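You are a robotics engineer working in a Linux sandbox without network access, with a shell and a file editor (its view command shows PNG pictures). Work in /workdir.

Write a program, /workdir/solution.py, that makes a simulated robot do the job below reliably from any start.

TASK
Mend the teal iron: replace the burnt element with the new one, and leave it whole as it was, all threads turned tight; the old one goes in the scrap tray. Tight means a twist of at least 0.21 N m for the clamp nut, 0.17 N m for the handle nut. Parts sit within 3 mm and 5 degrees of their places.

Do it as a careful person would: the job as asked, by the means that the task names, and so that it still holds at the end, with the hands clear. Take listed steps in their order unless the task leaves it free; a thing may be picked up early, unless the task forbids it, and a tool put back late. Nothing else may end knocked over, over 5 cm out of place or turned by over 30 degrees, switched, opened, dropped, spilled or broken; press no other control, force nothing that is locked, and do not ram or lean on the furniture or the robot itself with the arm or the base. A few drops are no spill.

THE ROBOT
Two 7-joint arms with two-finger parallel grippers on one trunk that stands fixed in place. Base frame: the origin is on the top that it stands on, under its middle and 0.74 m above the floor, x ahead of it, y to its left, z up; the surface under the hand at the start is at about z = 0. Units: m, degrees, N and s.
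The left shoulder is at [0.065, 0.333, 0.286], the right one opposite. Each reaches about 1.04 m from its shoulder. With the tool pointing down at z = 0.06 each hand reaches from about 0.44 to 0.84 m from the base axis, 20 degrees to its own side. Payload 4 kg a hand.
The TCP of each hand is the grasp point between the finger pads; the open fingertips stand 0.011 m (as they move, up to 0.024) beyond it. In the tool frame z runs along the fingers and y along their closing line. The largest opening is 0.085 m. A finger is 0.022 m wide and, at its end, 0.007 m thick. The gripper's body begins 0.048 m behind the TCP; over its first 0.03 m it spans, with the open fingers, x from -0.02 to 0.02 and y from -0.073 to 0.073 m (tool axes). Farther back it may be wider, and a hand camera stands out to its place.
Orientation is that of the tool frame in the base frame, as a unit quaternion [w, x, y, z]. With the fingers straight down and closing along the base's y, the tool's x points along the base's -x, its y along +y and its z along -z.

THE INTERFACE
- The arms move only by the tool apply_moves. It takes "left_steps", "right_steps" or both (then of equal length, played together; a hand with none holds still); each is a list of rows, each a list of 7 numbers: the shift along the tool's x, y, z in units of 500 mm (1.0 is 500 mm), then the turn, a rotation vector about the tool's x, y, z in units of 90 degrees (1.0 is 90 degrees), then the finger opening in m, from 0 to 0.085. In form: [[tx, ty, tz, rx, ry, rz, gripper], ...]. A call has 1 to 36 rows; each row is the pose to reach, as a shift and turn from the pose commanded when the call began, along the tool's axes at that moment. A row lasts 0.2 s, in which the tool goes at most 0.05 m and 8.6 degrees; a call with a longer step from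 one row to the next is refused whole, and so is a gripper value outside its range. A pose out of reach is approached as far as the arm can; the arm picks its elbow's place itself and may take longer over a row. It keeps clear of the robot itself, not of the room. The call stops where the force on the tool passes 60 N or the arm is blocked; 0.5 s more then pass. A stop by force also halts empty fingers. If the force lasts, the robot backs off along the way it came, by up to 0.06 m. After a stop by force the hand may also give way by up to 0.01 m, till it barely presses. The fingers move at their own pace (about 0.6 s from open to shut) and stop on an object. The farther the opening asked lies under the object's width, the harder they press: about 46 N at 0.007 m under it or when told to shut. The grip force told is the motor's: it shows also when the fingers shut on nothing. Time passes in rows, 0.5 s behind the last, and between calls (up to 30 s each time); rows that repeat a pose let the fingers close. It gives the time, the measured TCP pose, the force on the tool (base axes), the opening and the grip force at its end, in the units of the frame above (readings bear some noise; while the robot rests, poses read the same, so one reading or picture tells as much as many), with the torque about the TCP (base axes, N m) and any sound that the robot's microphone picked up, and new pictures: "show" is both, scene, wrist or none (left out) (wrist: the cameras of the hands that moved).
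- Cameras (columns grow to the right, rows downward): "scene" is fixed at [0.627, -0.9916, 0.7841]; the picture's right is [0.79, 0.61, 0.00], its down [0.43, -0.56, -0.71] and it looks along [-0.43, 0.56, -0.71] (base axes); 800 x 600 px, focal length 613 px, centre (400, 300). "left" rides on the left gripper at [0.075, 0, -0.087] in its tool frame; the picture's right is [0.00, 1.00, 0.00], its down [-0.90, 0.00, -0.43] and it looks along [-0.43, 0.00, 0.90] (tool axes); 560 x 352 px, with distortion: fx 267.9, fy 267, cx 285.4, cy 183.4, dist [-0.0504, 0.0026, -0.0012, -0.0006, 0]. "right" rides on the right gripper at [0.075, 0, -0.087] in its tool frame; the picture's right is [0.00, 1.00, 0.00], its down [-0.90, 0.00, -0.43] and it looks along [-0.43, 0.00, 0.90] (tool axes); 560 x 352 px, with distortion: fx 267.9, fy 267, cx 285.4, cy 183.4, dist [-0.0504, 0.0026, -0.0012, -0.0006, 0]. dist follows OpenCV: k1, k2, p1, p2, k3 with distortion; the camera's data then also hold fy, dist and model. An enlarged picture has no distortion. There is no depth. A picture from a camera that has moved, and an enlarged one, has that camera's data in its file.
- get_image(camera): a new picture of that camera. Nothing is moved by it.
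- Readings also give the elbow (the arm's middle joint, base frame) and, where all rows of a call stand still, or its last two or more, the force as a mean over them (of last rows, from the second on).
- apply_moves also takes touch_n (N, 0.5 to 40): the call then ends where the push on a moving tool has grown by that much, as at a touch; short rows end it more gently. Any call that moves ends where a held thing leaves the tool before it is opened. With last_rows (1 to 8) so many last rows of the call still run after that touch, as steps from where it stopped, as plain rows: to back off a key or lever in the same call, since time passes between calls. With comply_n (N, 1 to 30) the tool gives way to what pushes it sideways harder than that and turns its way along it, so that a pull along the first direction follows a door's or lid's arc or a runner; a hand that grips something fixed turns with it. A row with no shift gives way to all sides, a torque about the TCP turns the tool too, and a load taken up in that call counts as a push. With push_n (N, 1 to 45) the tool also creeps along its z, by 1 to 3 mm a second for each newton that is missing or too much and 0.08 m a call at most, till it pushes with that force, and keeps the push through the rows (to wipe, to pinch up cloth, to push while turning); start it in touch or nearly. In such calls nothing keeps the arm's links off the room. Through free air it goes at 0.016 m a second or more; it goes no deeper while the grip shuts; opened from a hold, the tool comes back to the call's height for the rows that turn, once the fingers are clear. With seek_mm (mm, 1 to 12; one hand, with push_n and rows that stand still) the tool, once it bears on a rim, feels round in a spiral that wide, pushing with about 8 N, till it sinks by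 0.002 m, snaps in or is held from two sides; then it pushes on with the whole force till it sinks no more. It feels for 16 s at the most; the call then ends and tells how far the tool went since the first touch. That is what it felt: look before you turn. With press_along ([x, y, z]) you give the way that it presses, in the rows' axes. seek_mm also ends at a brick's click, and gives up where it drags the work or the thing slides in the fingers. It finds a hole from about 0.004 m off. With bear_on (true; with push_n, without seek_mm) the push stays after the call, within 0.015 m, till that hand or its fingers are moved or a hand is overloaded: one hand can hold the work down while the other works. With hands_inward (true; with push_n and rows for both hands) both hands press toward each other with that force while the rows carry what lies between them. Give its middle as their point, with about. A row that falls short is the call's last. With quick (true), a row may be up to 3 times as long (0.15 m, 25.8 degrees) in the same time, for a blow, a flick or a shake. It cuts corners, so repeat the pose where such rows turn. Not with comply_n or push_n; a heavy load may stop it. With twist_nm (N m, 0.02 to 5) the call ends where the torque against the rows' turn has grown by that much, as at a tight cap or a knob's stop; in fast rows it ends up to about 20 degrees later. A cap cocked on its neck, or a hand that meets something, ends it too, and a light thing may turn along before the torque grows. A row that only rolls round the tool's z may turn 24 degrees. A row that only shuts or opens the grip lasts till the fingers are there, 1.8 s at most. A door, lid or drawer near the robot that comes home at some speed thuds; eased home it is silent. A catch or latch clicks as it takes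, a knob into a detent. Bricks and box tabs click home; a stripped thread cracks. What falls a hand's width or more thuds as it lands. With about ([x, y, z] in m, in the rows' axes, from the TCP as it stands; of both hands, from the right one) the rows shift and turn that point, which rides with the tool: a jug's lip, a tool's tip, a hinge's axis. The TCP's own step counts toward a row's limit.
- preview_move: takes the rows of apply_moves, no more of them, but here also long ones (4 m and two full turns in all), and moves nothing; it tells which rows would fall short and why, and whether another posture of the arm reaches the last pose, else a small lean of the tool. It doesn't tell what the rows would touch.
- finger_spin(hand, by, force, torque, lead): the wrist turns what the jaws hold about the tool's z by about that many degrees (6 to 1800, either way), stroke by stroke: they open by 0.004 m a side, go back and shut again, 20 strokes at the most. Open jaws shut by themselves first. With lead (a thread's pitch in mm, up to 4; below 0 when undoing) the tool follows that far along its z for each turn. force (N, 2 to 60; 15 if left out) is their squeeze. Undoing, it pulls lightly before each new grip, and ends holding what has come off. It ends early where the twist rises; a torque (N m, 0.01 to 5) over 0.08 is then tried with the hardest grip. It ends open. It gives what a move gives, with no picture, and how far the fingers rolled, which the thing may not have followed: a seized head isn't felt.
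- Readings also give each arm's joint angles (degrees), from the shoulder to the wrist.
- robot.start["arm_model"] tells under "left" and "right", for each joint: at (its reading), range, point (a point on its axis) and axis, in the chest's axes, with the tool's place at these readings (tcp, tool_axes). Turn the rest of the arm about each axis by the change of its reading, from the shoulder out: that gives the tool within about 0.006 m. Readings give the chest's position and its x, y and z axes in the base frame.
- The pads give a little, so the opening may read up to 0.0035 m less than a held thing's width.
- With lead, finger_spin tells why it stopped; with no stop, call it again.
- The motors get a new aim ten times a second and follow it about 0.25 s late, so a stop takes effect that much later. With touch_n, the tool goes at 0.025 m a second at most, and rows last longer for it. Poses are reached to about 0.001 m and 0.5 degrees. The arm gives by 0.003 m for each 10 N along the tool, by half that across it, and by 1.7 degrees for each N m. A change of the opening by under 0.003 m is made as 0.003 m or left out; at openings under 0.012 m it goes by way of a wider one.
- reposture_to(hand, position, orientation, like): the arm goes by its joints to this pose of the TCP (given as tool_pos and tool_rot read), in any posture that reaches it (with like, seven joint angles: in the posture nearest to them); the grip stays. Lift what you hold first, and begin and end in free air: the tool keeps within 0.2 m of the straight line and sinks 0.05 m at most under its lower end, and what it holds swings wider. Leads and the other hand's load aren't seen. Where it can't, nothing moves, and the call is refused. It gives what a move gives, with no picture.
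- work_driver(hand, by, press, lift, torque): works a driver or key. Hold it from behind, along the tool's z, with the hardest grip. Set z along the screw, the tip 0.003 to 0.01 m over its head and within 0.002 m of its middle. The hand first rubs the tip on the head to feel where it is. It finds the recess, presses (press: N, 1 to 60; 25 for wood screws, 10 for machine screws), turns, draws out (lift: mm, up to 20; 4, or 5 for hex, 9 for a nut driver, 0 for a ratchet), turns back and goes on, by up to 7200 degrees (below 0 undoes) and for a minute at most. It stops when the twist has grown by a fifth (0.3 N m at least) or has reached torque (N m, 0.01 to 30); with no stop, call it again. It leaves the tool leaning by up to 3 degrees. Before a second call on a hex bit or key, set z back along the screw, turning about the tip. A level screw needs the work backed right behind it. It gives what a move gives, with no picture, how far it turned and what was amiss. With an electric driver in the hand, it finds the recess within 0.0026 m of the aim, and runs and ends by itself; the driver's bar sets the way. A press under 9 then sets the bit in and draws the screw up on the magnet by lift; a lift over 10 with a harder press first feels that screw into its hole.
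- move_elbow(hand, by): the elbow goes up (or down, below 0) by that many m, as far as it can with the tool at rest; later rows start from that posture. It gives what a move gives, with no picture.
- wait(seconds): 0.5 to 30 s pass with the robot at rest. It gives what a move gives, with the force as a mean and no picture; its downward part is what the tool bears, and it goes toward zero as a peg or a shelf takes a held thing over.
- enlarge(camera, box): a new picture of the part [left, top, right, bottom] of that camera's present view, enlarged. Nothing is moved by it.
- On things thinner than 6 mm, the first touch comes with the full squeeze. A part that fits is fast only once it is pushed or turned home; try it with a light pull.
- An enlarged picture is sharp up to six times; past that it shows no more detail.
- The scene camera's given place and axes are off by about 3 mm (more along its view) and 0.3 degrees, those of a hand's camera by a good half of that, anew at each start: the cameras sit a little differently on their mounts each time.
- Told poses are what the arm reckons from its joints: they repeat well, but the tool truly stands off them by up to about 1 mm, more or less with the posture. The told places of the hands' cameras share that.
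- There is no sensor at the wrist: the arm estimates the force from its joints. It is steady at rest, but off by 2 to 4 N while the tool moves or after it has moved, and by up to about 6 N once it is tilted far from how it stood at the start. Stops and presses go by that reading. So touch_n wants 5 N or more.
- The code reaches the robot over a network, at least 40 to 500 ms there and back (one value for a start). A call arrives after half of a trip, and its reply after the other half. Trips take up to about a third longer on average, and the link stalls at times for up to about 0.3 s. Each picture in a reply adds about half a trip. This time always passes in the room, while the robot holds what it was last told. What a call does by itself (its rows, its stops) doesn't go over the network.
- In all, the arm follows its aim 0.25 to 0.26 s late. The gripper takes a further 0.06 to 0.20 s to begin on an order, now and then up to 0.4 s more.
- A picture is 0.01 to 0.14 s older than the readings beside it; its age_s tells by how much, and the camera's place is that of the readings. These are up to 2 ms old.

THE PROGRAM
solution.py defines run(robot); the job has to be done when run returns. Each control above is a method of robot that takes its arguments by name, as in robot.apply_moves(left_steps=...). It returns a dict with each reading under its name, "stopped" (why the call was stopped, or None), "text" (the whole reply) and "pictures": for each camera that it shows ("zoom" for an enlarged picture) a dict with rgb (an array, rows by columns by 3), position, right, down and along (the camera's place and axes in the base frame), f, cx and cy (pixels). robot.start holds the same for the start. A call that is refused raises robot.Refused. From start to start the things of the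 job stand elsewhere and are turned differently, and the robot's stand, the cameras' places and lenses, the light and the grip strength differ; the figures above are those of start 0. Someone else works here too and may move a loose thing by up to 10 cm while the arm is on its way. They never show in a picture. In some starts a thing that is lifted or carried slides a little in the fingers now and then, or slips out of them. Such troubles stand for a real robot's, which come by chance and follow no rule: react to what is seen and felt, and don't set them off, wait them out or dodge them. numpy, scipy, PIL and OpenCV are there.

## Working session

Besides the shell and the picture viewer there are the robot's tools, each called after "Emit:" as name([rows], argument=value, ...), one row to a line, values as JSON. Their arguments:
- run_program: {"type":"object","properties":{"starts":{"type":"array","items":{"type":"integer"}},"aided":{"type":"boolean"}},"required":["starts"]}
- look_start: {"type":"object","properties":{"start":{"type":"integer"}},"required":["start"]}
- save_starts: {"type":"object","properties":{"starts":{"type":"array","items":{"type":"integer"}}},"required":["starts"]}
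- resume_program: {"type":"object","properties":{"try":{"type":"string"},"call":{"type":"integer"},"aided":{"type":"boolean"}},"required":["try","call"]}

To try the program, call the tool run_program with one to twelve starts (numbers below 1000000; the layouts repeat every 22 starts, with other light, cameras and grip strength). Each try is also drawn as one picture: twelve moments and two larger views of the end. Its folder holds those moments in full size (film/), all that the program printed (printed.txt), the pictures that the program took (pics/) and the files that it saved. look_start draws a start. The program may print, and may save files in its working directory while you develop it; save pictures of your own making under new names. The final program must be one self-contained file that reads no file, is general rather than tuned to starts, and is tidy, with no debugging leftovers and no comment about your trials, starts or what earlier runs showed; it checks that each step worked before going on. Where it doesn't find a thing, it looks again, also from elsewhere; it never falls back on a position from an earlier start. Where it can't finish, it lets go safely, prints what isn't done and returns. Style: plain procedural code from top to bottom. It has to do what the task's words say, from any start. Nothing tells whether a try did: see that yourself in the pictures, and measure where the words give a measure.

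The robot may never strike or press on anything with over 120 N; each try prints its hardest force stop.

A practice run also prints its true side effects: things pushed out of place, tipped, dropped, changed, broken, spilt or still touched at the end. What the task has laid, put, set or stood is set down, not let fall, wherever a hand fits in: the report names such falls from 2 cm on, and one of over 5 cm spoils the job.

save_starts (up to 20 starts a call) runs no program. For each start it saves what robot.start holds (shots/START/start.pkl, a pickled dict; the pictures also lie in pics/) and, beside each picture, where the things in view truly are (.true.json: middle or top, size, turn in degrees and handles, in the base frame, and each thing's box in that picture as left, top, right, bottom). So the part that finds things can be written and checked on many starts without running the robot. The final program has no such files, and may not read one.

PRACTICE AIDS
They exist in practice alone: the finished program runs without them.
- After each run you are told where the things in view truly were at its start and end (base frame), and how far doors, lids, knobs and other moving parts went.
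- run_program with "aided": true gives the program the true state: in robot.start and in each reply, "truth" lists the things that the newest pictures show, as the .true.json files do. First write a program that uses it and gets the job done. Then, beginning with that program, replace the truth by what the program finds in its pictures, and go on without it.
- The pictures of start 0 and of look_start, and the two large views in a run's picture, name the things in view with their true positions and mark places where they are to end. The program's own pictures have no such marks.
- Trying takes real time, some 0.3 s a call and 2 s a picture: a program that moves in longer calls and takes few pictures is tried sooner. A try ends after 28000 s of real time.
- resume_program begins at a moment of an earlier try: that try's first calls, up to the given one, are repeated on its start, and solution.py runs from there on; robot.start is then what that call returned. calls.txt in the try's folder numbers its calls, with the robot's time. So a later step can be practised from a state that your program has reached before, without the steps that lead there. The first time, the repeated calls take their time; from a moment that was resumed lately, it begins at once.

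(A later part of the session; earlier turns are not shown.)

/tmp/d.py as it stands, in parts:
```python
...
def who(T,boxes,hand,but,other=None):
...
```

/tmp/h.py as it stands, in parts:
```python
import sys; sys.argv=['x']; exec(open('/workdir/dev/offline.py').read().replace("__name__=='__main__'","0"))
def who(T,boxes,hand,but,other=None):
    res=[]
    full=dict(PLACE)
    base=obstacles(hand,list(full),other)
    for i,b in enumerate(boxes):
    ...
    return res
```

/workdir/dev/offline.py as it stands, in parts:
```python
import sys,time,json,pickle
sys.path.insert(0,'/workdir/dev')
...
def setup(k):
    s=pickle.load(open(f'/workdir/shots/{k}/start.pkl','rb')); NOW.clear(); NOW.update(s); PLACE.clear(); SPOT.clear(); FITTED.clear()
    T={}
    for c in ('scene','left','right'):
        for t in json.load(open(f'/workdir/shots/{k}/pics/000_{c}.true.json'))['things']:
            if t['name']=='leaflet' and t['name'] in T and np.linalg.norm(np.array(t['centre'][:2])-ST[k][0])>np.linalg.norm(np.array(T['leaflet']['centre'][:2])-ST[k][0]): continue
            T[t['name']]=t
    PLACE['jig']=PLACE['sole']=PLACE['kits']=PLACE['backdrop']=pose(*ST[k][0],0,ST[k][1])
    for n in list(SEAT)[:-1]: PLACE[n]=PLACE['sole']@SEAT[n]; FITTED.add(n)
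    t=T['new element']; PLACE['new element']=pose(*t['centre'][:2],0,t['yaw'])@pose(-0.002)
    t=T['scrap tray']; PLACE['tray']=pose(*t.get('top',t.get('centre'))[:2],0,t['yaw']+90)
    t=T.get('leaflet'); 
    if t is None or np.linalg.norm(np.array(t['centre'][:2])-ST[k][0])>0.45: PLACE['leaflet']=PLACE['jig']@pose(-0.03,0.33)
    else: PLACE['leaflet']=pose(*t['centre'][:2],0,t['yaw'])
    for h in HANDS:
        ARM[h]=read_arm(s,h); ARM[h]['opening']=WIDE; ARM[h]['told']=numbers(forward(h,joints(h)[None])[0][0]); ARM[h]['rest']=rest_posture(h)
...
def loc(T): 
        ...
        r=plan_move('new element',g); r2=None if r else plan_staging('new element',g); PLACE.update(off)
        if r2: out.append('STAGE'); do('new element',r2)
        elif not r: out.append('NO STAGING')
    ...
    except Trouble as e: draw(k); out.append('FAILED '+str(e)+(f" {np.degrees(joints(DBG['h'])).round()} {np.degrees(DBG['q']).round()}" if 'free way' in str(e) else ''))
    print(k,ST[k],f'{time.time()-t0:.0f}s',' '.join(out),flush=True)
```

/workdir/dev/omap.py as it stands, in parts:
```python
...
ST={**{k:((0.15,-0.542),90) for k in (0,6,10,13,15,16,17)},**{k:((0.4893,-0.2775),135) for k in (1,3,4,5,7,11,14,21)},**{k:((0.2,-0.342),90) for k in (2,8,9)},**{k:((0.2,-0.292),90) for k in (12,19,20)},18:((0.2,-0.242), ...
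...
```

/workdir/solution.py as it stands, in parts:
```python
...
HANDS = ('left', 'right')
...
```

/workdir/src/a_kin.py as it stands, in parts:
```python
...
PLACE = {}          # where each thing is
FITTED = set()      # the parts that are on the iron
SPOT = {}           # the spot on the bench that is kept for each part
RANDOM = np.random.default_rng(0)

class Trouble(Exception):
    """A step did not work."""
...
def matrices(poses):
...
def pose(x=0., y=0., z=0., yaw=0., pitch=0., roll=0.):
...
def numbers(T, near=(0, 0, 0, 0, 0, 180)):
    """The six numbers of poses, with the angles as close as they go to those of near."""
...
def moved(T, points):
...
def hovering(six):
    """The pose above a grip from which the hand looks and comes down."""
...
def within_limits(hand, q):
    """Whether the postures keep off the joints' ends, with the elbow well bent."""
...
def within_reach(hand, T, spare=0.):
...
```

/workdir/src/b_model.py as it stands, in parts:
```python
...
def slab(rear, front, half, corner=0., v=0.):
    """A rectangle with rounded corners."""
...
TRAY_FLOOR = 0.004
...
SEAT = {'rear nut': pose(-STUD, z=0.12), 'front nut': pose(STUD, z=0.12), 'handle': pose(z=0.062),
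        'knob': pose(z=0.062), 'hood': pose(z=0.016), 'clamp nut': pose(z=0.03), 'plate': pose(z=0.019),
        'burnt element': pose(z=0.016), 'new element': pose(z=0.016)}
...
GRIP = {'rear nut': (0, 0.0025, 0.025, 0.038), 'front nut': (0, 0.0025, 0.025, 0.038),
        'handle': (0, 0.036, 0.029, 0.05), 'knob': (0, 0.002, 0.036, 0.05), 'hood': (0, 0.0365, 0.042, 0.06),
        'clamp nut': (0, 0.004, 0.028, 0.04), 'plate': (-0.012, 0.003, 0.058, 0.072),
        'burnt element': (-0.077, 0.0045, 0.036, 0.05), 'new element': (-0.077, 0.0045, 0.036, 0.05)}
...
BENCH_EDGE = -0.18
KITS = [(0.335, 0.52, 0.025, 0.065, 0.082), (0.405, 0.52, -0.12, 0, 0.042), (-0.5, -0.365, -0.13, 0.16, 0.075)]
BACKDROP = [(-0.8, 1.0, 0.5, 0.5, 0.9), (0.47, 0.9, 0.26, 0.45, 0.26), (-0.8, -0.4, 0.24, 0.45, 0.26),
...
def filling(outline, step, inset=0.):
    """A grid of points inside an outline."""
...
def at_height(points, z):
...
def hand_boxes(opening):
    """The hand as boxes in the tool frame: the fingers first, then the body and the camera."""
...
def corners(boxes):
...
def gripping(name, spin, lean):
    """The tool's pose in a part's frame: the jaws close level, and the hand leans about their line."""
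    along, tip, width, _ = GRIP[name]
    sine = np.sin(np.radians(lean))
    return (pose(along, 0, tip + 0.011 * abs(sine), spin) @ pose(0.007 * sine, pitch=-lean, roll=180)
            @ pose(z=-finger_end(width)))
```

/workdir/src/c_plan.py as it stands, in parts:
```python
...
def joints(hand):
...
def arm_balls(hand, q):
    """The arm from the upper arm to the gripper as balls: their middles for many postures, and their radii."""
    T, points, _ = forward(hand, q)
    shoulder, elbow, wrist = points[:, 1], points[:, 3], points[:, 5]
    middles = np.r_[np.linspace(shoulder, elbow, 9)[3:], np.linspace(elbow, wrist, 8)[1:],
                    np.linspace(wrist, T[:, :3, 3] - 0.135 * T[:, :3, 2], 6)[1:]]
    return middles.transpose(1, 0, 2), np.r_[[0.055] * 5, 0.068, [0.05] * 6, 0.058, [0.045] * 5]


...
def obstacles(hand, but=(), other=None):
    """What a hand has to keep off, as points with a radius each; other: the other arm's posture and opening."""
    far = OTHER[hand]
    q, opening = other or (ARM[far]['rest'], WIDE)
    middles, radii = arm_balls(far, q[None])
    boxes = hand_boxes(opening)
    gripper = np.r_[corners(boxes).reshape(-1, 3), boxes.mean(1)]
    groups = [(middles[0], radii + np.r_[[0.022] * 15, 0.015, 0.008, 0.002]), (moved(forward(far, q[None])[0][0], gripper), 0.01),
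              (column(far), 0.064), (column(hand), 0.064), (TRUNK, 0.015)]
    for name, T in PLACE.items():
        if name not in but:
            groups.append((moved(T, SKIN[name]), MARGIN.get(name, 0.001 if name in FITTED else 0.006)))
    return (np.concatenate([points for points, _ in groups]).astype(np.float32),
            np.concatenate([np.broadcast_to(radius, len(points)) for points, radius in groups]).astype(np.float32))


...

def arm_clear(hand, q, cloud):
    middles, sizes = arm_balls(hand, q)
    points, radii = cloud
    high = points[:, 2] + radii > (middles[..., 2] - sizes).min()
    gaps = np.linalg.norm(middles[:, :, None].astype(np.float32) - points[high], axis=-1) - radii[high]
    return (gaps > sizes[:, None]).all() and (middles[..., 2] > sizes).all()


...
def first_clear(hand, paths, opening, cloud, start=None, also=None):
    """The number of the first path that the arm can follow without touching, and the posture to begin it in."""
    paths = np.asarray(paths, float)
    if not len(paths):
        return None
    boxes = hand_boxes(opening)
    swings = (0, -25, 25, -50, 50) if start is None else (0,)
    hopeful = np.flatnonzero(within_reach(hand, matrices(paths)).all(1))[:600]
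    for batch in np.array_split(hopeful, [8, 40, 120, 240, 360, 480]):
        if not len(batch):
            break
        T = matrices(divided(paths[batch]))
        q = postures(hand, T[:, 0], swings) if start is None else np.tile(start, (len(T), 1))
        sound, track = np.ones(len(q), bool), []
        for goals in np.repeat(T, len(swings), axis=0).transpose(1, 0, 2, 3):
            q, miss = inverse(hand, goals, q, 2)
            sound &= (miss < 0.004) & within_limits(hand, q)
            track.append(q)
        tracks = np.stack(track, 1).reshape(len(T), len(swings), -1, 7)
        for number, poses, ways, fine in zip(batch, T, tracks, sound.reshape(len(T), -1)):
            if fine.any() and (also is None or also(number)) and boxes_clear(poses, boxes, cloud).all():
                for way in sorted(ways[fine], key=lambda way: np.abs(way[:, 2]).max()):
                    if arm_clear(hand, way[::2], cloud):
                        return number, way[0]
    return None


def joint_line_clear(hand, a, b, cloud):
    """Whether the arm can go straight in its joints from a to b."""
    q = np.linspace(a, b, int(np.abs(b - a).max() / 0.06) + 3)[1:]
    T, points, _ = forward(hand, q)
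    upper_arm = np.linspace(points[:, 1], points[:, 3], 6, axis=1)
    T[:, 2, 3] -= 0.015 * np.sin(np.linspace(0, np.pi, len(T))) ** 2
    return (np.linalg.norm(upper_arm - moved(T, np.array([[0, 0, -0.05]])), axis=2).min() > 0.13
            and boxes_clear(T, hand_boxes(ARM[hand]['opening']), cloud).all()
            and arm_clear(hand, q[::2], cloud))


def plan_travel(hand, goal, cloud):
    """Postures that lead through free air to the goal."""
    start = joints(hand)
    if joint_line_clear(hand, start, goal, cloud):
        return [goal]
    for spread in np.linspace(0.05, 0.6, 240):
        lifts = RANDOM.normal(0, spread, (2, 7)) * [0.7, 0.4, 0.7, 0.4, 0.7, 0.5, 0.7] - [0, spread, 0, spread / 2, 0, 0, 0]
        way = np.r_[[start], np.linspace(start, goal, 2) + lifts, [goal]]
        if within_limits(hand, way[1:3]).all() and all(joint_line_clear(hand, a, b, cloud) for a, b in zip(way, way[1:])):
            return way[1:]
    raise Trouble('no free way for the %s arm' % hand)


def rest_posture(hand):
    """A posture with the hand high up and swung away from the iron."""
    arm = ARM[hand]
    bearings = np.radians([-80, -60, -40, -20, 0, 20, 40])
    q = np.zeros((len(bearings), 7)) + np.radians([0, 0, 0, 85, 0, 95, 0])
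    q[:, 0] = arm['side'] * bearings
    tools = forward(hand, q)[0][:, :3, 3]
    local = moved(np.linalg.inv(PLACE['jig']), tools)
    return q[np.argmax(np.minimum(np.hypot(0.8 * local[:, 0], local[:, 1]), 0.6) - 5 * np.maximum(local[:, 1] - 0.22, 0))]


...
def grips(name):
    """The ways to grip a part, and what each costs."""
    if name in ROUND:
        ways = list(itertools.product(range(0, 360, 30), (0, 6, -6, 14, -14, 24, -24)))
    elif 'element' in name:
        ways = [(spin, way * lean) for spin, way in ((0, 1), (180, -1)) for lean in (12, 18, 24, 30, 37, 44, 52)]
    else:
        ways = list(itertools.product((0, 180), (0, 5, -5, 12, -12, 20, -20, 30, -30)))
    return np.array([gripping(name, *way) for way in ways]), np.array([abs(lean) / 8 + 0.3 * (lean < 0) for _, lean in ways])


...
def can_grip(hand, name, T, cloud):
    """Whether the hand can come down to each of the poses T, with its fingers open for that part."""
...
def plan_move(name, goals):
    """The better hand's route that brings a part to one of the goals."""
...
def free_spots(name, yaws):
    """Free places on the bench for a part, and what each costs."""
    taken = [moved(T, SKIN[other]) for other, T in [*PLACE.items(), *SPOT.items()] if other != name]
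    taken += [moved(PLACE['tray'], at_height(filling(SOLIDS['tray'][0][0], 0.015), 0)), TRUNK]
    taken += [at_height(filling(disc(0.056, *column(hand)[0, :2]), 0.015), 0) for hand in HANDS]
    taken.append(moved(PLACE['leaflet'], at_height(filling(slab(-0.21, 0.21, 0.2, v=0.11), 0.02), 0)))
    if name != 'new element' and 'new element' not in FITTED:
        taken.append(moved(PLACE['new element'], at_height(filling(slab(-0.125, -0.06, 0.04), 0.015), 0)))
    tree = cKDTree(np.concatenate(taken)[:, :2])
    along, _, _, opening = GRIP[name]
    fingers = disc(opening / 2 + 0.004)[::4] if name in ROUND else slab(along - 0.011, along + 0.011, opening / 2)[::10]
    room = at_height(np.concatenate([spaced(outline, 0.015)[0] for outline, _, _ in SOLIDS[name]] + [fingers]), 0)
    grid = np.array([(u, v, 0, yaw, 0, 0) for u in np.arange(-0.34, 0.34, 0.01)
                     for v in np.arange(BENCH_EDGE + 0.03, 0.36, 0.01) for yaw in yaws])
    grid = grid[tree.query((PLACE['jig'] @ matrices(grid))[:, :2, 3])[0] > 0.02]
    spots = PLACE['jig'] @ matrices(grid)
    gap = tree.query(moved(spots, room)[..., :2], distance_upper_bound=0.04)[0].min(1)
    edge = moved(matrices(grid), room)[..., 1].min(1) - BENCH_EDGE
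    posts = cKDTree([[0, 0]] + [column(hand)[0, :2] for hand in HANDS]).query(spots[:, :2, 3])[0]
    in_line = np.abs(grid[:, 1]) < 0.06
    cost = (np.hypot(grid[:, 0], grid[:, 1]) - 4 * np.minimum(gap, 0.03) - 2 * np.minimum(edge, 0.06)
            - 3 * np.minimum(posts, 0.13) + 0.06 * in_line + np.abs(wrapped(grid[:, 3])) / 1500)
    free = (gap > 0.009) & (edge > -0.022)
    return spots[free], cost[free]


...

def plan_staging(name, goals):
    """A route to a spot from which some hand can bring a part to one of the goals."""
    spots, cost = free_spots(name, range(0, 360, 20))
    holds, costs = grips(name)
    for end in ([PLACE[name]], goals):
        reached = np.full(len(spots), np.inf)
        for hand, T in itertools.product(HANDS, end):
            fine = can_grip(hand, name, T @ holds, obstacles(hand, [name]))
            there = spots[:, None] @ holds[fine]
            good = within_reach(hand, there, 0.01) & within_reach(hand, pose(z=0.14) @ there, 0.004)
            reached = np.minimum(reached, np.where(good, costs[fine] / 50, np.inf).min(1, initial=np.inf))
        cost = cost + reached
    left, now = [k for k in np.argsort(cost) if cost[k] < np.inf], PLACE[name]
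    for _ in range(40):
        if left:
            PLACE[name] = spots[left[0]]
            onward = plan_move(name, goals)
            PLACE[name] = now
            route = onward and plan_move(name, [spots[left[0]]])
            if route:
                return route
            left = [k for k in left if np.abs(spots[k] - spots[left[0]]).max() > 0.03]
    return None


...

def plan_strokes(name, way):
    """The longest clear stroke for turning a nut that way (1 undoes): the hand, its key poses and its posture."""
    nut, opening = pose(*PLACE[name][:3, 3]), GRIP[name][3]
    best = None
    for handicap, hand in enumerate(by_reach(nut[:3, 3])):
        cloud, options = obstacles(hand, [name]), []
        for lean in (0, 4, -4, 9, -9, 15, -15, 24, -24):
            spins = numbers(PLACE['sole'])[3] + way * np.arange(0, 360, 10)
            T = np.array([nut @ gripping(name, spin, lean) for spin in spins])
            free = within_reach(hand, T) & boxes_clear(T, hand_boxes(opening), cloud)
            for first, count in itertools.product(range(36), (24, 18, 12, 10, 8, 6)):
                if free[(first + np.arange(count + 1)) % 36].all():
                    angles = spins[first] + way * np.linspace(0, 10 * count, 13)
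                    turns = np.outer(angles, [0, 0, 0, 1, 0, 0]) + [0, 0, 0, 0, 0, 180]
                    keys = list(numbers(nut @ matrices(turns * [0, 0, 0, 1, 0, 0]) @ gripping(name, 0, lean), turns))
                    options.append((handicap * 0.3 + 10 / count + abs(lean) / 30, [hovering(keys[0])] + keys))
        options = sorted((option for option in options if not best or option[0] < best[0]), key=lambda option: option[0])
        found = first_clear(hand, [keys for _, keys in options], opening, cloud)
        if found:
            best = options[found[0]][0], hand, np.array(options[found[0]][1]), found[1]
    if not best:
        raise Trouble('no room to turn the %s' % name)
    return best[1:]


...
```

```bash
cd /workdir; python3 - <<'E'
s=open('src/c_plan.py').read()
a=s.index("def plan_travel"); b=s.index("def rest_posture")
s=s[:a]+'''def plan_travel(hand, goal, cloud):
    """Postures that lead through free air to the goal: two trees of them are grown till they meet."""
    start = joints(hand)
    if joint_line_clear(hand, start, goal, cloud):
        return [goal]
    trees = [[[start]], [[goal]]]
    for count in range(1500):
        mine, theirs = trees[count % 2], trees[1 - count % 2]
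        branch = mine[RANDOM.integers(len(mine))]
        q = branch[-1] + RANDOM.uniform(0.1, 0.5) * RANDOM.normal([0, -0.5, 0, -0.2, 0, 0, 0], [0.6, 0.3, 0.6, 0.4, 0.7, 0.5, 0.9])
        if within_limits(hand, q) and joint_line_clear(hand, branch[-1], q, cloud):
            mine.append(branch + [q])
            nearest = min(theirs, key=lambda way: np.abs(way[-1] - q).sum())
            if joint_line_clear(hand, q, nearest[-1], cloud):
                way = (mine[-1] + nearest[::-1])[::1 if count % 2 == 0 else -1]
                for k in range(len(way) - 2, 0, -1):
                    if joint_line_clear(hand, way[k - 1], way[k + 1], cloud):
                        del way[k]
                return way[1:]
    raise Trouble('no free way for the %s arm' % hand)


'''+s[b:]
s=s.replace("q = np.linspace(a, b, int(np.abs(b - a).max() / 0.06) + 3)[1:]","q = np.linspace(a, b, int(np.abs(b - a).max() / 0.06) + 4)[1:-1]")
s=s.replace("for lean in (12, 18, 24, 30, 37, 44, 52)]","for lean in (12, 18, 24, 30, 37, 44, 52, 0, -13, -26)]")
s=s.replace('''    return (np.linalg.norm(upper_arm''','''    return (arm_clear(hand, q[::2], cloud) and np.linalg.norm(upper_arm''').replace('''cloud).all()
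            and arm_clear(hand, q[::2], cloud))''','''cloud).all())''')
open('src/c_plan.py','w').write(s)
s=open('src/b_model.py').read()
s=s.replace("KITS = [(0.335, 0.52, 0.025, 0.065, 0.082), (0.405,","KITS = [(0.335, 0.52, 0.025, 0.065, 0.014), (0.354, 0.52, 0.042, 0.048, 0.082), (0.405,")
open('src/b_model.py','w').write(s)
s=open('dev/offline.py').read()
s=s.replace("t=T['scrap tray'];","t=T.get('scrap tray',dict(top=(PLACE['jig']@pose(-0.22,0.0))[:3,3],yaw=ST[k][1]));")
s=s.replace("print(k,ST[k],f'{time.time()-t0:.0f}s',' '.join(out),flush=True)","open(f'/tmp/off{k}.txt','w').write(' '.join(out)); print(k,f'{time.time()-t0:.0f}s',' '.join(o for o in out if o.startswith(('STAGE','NO','LATE','FAIL','<','new','spots','burnt')) or re.search(r'l-?[23]\\d|s[68]0',o)),flush=True)").replace("import sys,","import re,sys,")
open('dev/offline.py','w').write(s)
E
export OMP_NUM_THREADS=1 OPENBLAS_NUM_THREADS=1; (timeout 570 python3 dev/offline.py 0 6 10 13 15 16 17 5 7 11 21 > /tmp/o1 2>&1 &  timeout 570 python3 dev/offline.py 2 8 9 18 12 19 20 > /tmp/o2 2>&1; wait); cat /tmp/o1 /tmp/o2
```

```text
0 41s STAGE new ele:r l-26 t42 z0.03b(0.01,-0.15,0) spots 30s <hold l (0.03,-0.04,140) l55 o0> burnt e:r l-18 t-81 z0.15(-0.21,-0.02,-81) new ele:r l12 t0 z0.15
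6 44s STAGE new ele:r l-12 t-158 z0.04b(0.01,-0.15,0) spots 20s FAILED no free way for the left arm [20.  0.  0. 85.  0. 95.  0.] [  83.   69.   50.   65. -109.   74.  107.]
10 38s NO STAGING spots 18s FAILED no free way for the left arm [20.  0.  0. 85.  0. 95.  0.] [ 83.  67.  50.  54. -94.  70. -89.]
13 113s NO STAGING spots 95s FAILED no free way for the left arm [20.  0.  0. 85.  0. 95.  0.] [ 83.  67.  50.  54. -94.  70. -89.]
15 29s spots 4s FAILED no free way for the left arm [20.  0.  0. 85.  0. 95.  0.] [ 83.  67.  50.  54. -94.  70. -89.]
16 25s STAGE new ele:r l-26 t73 z0.15b(-0.13,0.15,0) spots 7s FAILED no free way for the left arm [20.  0.  0. 85.  0. 95.  0.] [ 83.  67.  50.  54. -94.  70. -89.]
17 24s spots 3s FAILED no free way for the left arm [20.  0.  0. 85.  0. 95.  0.] [ 83.  67.  50.  54. -94.  70. -89.]
5 17s spots 5s <hold l (0.05,0.00,0) l-45 o0.024> LATE STAGE burnt e:r l-18 t0 z0.15(0.04,-0.14,0) burnt e:r l-0 t-70 z0.04(-0.26,-0.03,-70) new ele:r l-18 t-108 z0.15
7 12s spots 4s <hold l (0.05,0.00,0) l-45 o0.024> burnt e:r l-18 t-96 z0.15(-0.20,0.00,-96) new ele:r l12 t170 z0.15
11 15s spots 3s <hold l (0.05,0.00,0) l-45 o0.024> burnt e:r l-18 t-118 z0.15(-0.23,0.05,-118) new ele:r l12 t173 z0.15
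21 16s spots 5s <hold l (0.05,0.00,0) l-45 o0.024> burnt e:r l-18 t-71 z0.15(-0.23,0.04,-71) new ele:r l12 t178 z0.15
2 53s spots 38s <hold r (-0.05,0.00,-180) l-45 o0.024> burnt e:r l-24 t-61 z0.15(-0.23,-0.02,-61) NO DIRECT new element (0.25,0.02,70)
8 5s STAGE new ele:l l-0 t118 z0.04b(0.21,0.06,80) FAILED no spot to lay the plate
9 51s STAGE new ele:l l-0 t89 z0.04(0.21,0.06,80) spots 35s <hold r (-0.05,0.00,-180) l-45 o0.024> burnt e:r l-24 t85 z0.15b(-0.21,-0.02,85) new ele:r l-24 t-80 z0.15
18 23s spots 12s <hold r (-0.05,0.00,0) l55 o0.024> burnt e:r l44 t104 z0.15b(-0.25,-0.03,104) NO DIRECT new element (0.29,0.01,93)
12 23s spots 11s <hold r (-0.05,-0.00,-180) l-45 o0.024> [clamp l* l-0 s80] burnt e:r l-30 t73 z0.15b(-0.21,0.02,73) new ele:r l-30 t-120 z0.15 [clamp l l-0 s80]
19 20s spots 7s [rear  l l9 s80] <hold r (-0.05,-0.00,-180) l-45 o0.024> [clamp l* l-0 s80] burnt e:r l-30 t85 z0.15b(-0.26,0.04,85) NO DIRECT new element (0.27,-0.01,90) [clamp l* l-0 s80]
20 39s spots 26s <hold r (-0.05,-0.00,-180) l-45 o0.024> [clamp l l-0 s80] burnt e:r l-30 t-74 z0.15(-0.22,-0.02,-74) LATE STAGE new ele:l l-0 t-16 z0.04(0.23,0.00,60) new ele:r l-30 t-60 z0.15 [clamp l l-0 s80]
```

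```bash
cd /workdir; python3 - <<'E'
s=open('src/c_plan.py').read()
s=s.replace("np.r_[[0.055] * 5, 0.068, [0.05] * 6, 0.058, [0.045] * 5]","np.r_[[0.049] * 5, 0.068, [0.043] * 6, 0.056, [0.04] * 5]").replace("np.r_[[0.022] * 15, 0.015, 0.008, 0.002]","np.r_[[0.02] * 15, 0.017, 0.012, 0.006]")
s=s.replace("if arm_clear(hand, way[::2], cloud):","if arm_clear(hand, way[::2], cloud) and (start is not None or arm_clear(hand, way[:1], cloud, 0.012)):")
s=s.replace("def arm_clear(hand, q, cloud):\n    middles, sizes = arm_balls(hand, q)\n","def arm_clear(hand, q, cloud, spare=0.):\n    middles, sizes = arm_balls(hand, q)\n    sizes = sizes + spare * (np.arange(len(sizes)) < 14)\n")
s=s.replace("    return spots[free], cost[free]\n","""    spots, cost = spots[free], cost[free]
    if name == 'plate':
        on_hood = (SPOT if 'hood' in FITTED else PLACE)['hood'] @ pose(-0.008, z=SOLIDS['hood'][1][2])
        spots, cost = np.r_[spots, [on_hood]], np.r_[cost, -0.2]
    return spots, cost
""")
open('src/c_plan.py','w').write(s)
E
cat /tmp/h.py - > /tmp/d.py <<'E'
for k in (10,13,18,19):
    setup(k)
    print(k,loc(PLACE['new element']))
    for h in HANDS:
      o=[]
      for hold in grips('new element')[0]:
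        T=np.array([PLACE['new element']@hold]); T=np.r_[T,matrices(hovering(numbers(T)))]; r=within_reach(h,T)
        o.append('/'.join('r' if not r[i] else (who(T[i:i+1],hand_boxes(0.05),h,['new element']) or ['OK'])[0][:8] for i in (0,1)))
      print('  ',h,*o)
E
python3 /tmp/d.py
```

```text
10 (0.27,-0.05,-7)
   left r/r r/r r/r r/r r/r r/r r/r robot/ta/OK robot/ta/OK robot/ta/OK r/r r/r r/r r/r r/r r/r r/r robot/ta/OK robot/ta/OK robot/ta/OK
   right r/r r/OK r/OK r/OK r/OK handle7/OK sole7/OK r/r r/OK r/OK r/r r/OK r/OK r/OK r/OK handle7/OK sole7/OK r/r r/OK r/OK
13 (0.25,-0.07,-44)
   left robot/ta/r r/r r/r r/r r/r r/r r/r robot/ta/robot/ta OK/OK OK/OK robot/ta/r r/r r/r r/r r/r r/r r/r robot/ta/robot/ta robot/ta/OK OK/OK
   right r/r r/r r/r r/r r/r r/r r/r r/r r/OK r/OK r/r r/r r/r r/r r/r r/r r/r r/r r/OK r/OK
18 (0.29,0.01,93)
   left OK/OK OK/OK OK/OK OK/OK OK/OK OK/OK OK/OK OK/OK OK/OK OK/OK OK/OK OK/OK OK/OK OK/OK OK/OK OK/OK robot/ta/OK OK/OK OK/OK OK/OK
   right OK/OK OK/OK OK/OK OK/OK OK/OK OK/OK OK/OK OK/OK OK/OK OK/OK OK/OK OK/OK OK/OK OK/OK OK/OK OK/OK robot/ta/OK OK/OK OK/OK OK/OK
19 (0.27,-0.01,90)
   left OK/OK OK/OK OK/OK OK/OK OK/OK OK/OK OK/OK OK/OK OK/OK OK/OK OK/OK OK/OK OK/OK OK/OK OK/OK OK/OK robot/ta/OK OK/OK OK/OK OK/OK
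   right OK/OK OK/OK OK/OK OK/OK OK/OK OK/OK OK/OK OK/OK OK/OK OK/OK OK/OK OK/OK OK/OK OK/OK OK/OK OK/OK robot/ta/OK OK/OK OK/OK OK/OK
```

```bash
cd /workdir; python3 - <<'E'
s=open('src/c_plan.py').read()
s=s.replace("52, 0, -13, -26)]\n","52, 0, -13, -26)]\n        ways += itertools.product((90, 270), (0, 14, -14, 28, -28, 42))\n")
a=s.index("def plan_staging"); b=s.index("def plan_strokes")
s=s[:a]+'''def without(names, plan, *args):
    """What a planner gives once those parts are off the iron."""
    away = {name: PLACE.pop(name) for name in names if name in FITTED}
    route = plan(*args)
    PLACE.update(away)
    return route


def plan_staging(name, goals):
    """A route to a spot from which a hand can bring a part to one of the goals, once the iron is open for it."""
    spots, cost = free_spots(name, range(0, 360, 20))
    holds, now, above = grips(name)[0], PLACE[name], list(SEAT)[:list(SEAT).index(name)]
    clouds = {hand: obstacles(hand, [name]) for hand in HANDS}
    legs = [{hand: holds[can_grip(hand, name, now @ holds, clouds[hand])] for hand in HANDS},
            {hand: holds[np.any([can_grip(hand, name, goal @ holds, without(above, obstacles, hand, [name]))
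                                 for goal in goals], 0)] for hand in HANDS}]
    for leg in legs:
        cost[~np.any([within_reach(hand, spots[:, None] @ leg[hand], 0.005).any(1) for hand in HANDS], 0)] = np.inf
    left, tries = [k for k in np.argsort(cost) if cost[k] < np.inf], 0
    while left and tries < 30:
        spot = spots[left[0]]
        left = [k for k in left if np.abs(spots[k] - spot).max() > 0.015]
        if all(any(can_grip(hand, name, spot @ leg[hand], clouds[hand]).any() for hand in HANDS) for leg in legs):
            tries += 1
            PLACE[name] = spot
            onward = without(above, plan_move, name, goals)
            PLACE[name] = now
            route = onward and plan_move(name, [spot])
            if route:
                return route
    return None


def tray_goals():
    return [PLACE['tray'] @ pose(z=TRAY_FLOOR, yaw=yaw) @ pose(-0.002) for yaw in (0, 180)]


def keep_spots():
    """Share out the bench before anything is laid on it: room for the elements' ways, then the largest part first."""
    order = list(SEAT)
    for name, goals in (('burnt element', tray_goals()), ('new element', [PLACE['sole'] @ SEAT['new element']])):
        route = without(order[:order.index(name)], plan_move, name, goals)
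        if route:
            boxes = hand_boxes(GRIP[name][3])
            hand = moved(matrices(route['keys'][[1, 5]]), np.r_[corners(boxes).reshape(-1, 3), boxes.mean(1)]).reshape(-1, 3)
            WANTED.extend(hand[hand[:, 2] < 0.07, :2])
    for name in ('hood', 'plate', 'handle', 'knob', 'clamp nut', 'front nut', 'rear nut'):
        route = without(order[:order.index(name)], plan_parking, name)
        if not route:
            raise Trouble('no spot to lay the %s' % name)
        SPOT[name] = route['goal']


'''+s[b:]
s=s.replace('''    if name != 'new element' and 'new element' not in FITTED:
        taken.append(moved(PLACE['new element'], at_height(filling(slab(-0.125, -0.06, 0.04), 0.015), 0)))
''','')
s=s.replace('''    free = (gap > 0.009)''','''    if WANTED and 'element' not in name:
        cost += 0.3 * (cKDTree(WANTED).query(moved(spots, room)[..., :2], distance_upper_bound=0.02)[0].min(1) < 0.015)
    free = (gap > 0.009)''')
open('src/c_plan.py','w').write(s)
s=open('src/a_kin.py').read()
s=s.replace("RANDOM = ","WANTED = []         # points of the bench over which a hand has to come down low\nRANDOM = ")
open('src/a_kin.py','w').write(s)
s=open('src/b_model.py').read()
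s=s.replace("""    sine = np.sin(np.radians(lean))
""","""    if 'element' in name and spin % 180:
        tip += 0.004
    sine = np.sin(np.radians(lean))
""")
open('src/b_model.py','w').write(s)
s=open('dev/offline.py').read()
s=s.replace("SPOT.clear();","SPOT.clear(); WANTED.clear();")
a=s.index("        off={n:"); b=s.index("        if r2: out")
s=s[:a]+"        g=[PLACE['sole']@SEAT['new element']]; r=without(list(SEAT)[:8],plan_move,'new element',g); r2=None if r else plan_staging('new element',g)\n"+s[b:]
open('dev/offline.py','w').write(s)
E
rm /tmp/plan*png; export OMP_NUM_THREADS=1 OPENBLAS_NUM_THREADS=1; (timeout 570 python3 dev/offline.py 0 6 10 13 15 16 17 5 > /tmp/o1 2>&1 &  timeout 570 python3 dev/offline.py 2 8 9 18 12 19 20 > /tmp/o2 2>&1; wait); cat /tmp/o1 /tmp/o2
```

```text
0 26s spots 5s FAILED no free way for the left arm [20.  0.  0. 85.  0. 95.  0.] [ 83.  67.  50.  54. -94.  70. -89.]
6 53s NO STAGING spots 33s FAILED no free way for the left arm [20.  0.  0. 85.  0. 95.  0.] [ 83.  67.  50.  54. -94.  70. -89.]
10 23s spots 3s FAILED no free way for the left arm [20.  0.  0. 85.  0. 95.  0.] [ 83.  67.  50.  54. -94.  70. -89.]
13 35s spots 9s FAILED no free way for the left arm [20.  0.  0. 85.  0. 95.  0.] [ 83.  67.  50.  54. -94.  70. -89.]
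15 28s spots 6s FAILED no free way for the left arm [20.  0.  0. 85.  0. 95.  0.] [ 83.  67.  50.  54. -94.  70. -89.]
16 29s STAGE new ele:r l-26 t53 z0.15b(-0.14,0.15,-20) spots 7s FAILED no free way for the left arm [20.  0.  0. 85.  0. 95.  0.] [ 83.  67.  50.  54. -94.  70. -89.]
17 27s spots 4s FAILED no free way for the left arm [20.  0.  0. 85.  0. 95.  0.] [ 83.  67.  50.  54. -94.  70. -89.]
5 14s spots 4s <hold l (0.05,0.00,0) l-45 o0.024> LATE STAGE burnt e:r l-18 t0 z0.15(0.04,-0.14,0) burnt e:r l-0 t-70 z0.04(-0.26,-0.03,-70) new ele:r l-18 t-108 z0.15
2 38s spots 31s rear nu:l l24 t0 z0.15(-0.09,-0.13,0) FAILED no way to hold the hood down
8 8s FAILED no spot to lay the plate
9 33s spots 22s rear nu:l l-24 t0 z0.15b(0.11,0.20,0) <hold r (-0.05,0.00,-180) l-45 o0.024> burnt e:r l-24 t85 z0.15b(-0.21,-0.02,85) new ele:r l42 t9 z0.15 rear nu:l* l-24 t0 z0.15b
18 25s spots 11s <hold r (-0.05,0.00,0) l55 o0.024> burnt e:r l44 t104 z0.15b(-0.25,-0.03,104) LATE STAGE new ele:l l-0 t-133 z0.15(0.31,-0.07,-40) new ele:r l42 t40 z0.15
12 24s spots 12s rear nu:l* l24 t0 z0.15(-0.15,-0.10,0) <hold r (-0.05,-0.00,-180) l-45 o0.024> [clamp l* l-0 s80] burnt e:r l-30 t73 z0.15b(-0.21,0.02,73) new ele:r l-30 t-120 z0.15 [clamp l l-0 s80]
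19 31s spots 19s front n:l* l-24 t0 z0.15(-0.17,-0.07,0) <hold r (-0.05,-0.00,-180) l-45 o0.024> [clamp l* l-0 s80] burnt e:r l-30 t85 z0.15b(-0.26,0.04,85) new ele:r l-30 t-90 z0.15 [clamp l l-0 s80]
20 20s spots 15s FAILED no way to hold the hood down
```

```bash
cd /workdir; ls; ls src dev; wc -l src/*; cat src/a_kin.py
```

```text
dev
kin.py
mk.sh
mont.py
pics
runs
shots
solution.py
src
start0
dev:
cam.py
emu.py
lib.py
offline.py
omap.py
part1.py
t1.py
t2.py

src:
a_kin.py
b_model.py
c_plan.py
  140 src/a_kin.py
  140 src/b_model.py
  409 src/c_plan.py
  689 total
"""Mend the teal iron: take it apart, swap the element, and put it together again.

Lengths are in m and angles in degrees, but for joint angles (radians). A pose is a 4 x 4 matrix or, where it
is to be interpolated, the six numbers x, y, z, yaw, pitch, roll. A part's own frame has its origin in the
middle of its bottom face, x toward the iron's tip and z up.
"""
import itertools

import cv2
import numpy as np
from scipy.spatial import cKDTree
from scipy.spatial.transform import Rotation

HANDS = ('left', 'right')
OTHER = {'left': 'right', 'right': 'left'}
WRIST = 0.3095      # from the wrist joint to the TCP
WIDE = 0.085        # the largest opening

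NOW = {}            # the robot and its latest readings
ARM = {}            # for each hand: its model, what it was last told and what it holds
PLACE = {}          # where each thing is
FITTED = set()      # the parts that are on the iron
SPOT = {}           # the spot on the bench that is kept for each part
WANTED = []         # points of the bench over which a hand has to come down low
RANDOM = np.random.default_rng(0)


class Trouble(Exception):
    """A step did not work."""


class Dropped(Trouble):
    """A part has left the fingers."""


# ---------------------------------------------------------------- poses and kinematics

def matrices(poses):
    poses = np.asarray(poses, float)
    flat = poses.reshape(-1, 6)
    T = np.tile(np.eye(4), (len(flat), 1, 1))
    T[:, :3, :3] = Rotation.from_euler('ZYX', flat[:, 3:], degrees=True).as_matrix()
    T[:, :3, 3] = flat[:, :3]
    return T.reshape(poses.shape[:-1] + (4, 4))


def pose(x=0., y=0., z=0., yaw=0., pitch=0., roll=0.):
    return matrices([x, y, z, yaw, pitch, roll])


def numbers(T, near=(0, 0, 0, 0, 0, 180)):
    """The six numbers of poses, with the angles as close as they go to those of near."""
    near = np.asarray(near, float)[..., 3:]
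    angles = np.degrees(np.stack([np.arctan2(T[..., 1, 0], T[..., 0, 0]), -np.arcsin(np.clip(T[..., 2, 0], -1, 1)),
                                  np.arctan2(T[..., 2, 1], T[..., 2, 2])], -1))
    return np.concatenate([T[..., :3, 3], near + wrapped(angles - near)], -1)


def wrapped(degrees):
    return (degrees + 180) % 360 - 180


def moved(T, points):
    return points @ np.swapaxes(T[..., :3, :3], -1, -2) + T[..., None, :3, 3]


def raised(six, by):
    return six + np.multiply.outer(by, [0, 0, 1, 0, 0, 0])


def hovering(six):
    """The pose above a grip from which the hand looks and comes down."""
    return raised(six, np.maximum(0.06, 0.17 - six[..., 2]))


def read_arm(start, hand):
    """The arm's joints as twists in the base frame."""
    model = start['arm_model'][hand]
    chest, tool = np.eye(4), np.eye(4)
    chest[:3, :3], chest[:3, 3] = np.array(start['chest axes']).T, start['chest position']
    tool[:3, :3], tool[:3, 3] = np.array(model['tool_axes']).T, model['tcp']
    points = np.c_[model['point'], np.ones(7)] @ chest.T
    axes = np.array(model['axis']) @ chest[:3, :3].T
    axes /= np.linalg.norm(axes, axis=1)[:, None]
    twists = np.zeros((7, 4, 4))
    twists[:, :3, :3] = np.cross(np.eye(3), axes[:, None])
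    twists[:, :3, 3] = np.cross(points[:, :3], axes)
    return dict(at=np.radians(model['at']), limits=np.radians(model['range']).T, points=points, axes=axes,
                twists=twists, tool=chest @ tool, shoulder=points[1, :3], side=1 if hand == 'right' else -1)


def forward(hand, q):
    """Tool poses, joint points and joint axes for many postures q."""
    arm = ARM[hand]
    change = (q - arm['at'])[..., None, None]
    links = np.eye(4) + np.sin(change) * arm['twists'] + (1 - np.cos(change)) * (arm['twists'] @ arm['twists'])
    for i in range(1, 7):
        links[:, i] = links[:, i - 1] @ links[:, i]
    points = np.einsum('njab,jb->nja', links[:, :, :3], arm['points'])
    axes = np.einsum('njab,jb->nja', links[:, :, :3, :3], arm['axes'])
    return links[:, 6] @ arm['tool'], points, axes


def inverse(hand, goals, q, rounds, fixed=()):
    """The postures that reach the goals from q with the least joint motion, as the robot's do, and their misses."""
    for _ in range(rounds):
        T, points, axes = forward(hand, q)
        turn = np.cross(T[:, :3, :3], goals[:, :3, :3], axis=1).sum(2) / 2
        miss = np.c_[goals[:, :3, 3] - T[:, :3, 3], 0.3 * turn]
        J = np.concatenate([np.cross(axes, T[:, None, :3, 3] - points), 0.3 * axes], 2)
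        J[:, list(fixed)] = 0
        step = (J @ np.linalg.solve(J.transpose(0, 2, 1) @ J + 1e-5 * np.eye(6), miss[..., None]))[..., 0]
        q = q + step / np.maximum(1, np.abs(step).max(1) / 0.5)[:, None]
    return q, np.linalg.norm(miss, axis=1) + np.linalg.norm(T[:, :3, :3] - goals[:, :3, :3], axis=(1, 2)) / 10


def within_limits(hand, q):
    """Whether the postures keep off the joints' ends, with the elbow well bent."""
    low, high = ARM[hand]['limits'] + np.radians([[3, 3, 3, 10, 3, 3, 4], [-3, -3, -3, -0.7, -3, -3, -4]])
    return ((q > low) & (q < high)).all(-1)


def within_reach(hand, T, spare=0.):
    span = np.linalg.norm(T[..., :3, 3] - WRIST * T[..., :3, 2] - ARM[hand]['shoulder'], axis=-1)
    return (span > 0.24 + spare) & (span < 0.732 - spare)


def postures(hand, goals, swings):
    """For each goal and each swing of the upper arm, the posture with the elbow above the wrist."""
    arm = ARM[hand]
    swing = np.tile(np.radians(swings), len(goals))
    goals = np.repeat(goals, len(swings), axis=0)
    away = goals[:, :3, 3] - WRIST * goals[:, :3, 2] - arm['shoulder']
    bearing = np.arctan2(away[:, 1], away[:, 0])
    q = np.zeros((len(goals), 7)) + [0, 0.5, 0, 1.6, 0, 1.0, 0]
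    q[:, 0], q[:, 2] = arm['side'] * bearing + 0.7 * swing, swing
    q[:, 6] = arm['side'] * (np.arctan2(goals[:, 0, 1], -goals[:, 1, 1]) - bearing)
    q = inverse(hand, goals, q, 14, fixed=[2])[0]
    return (q + np.pi) % (2 * np.pi) - np.pi
```

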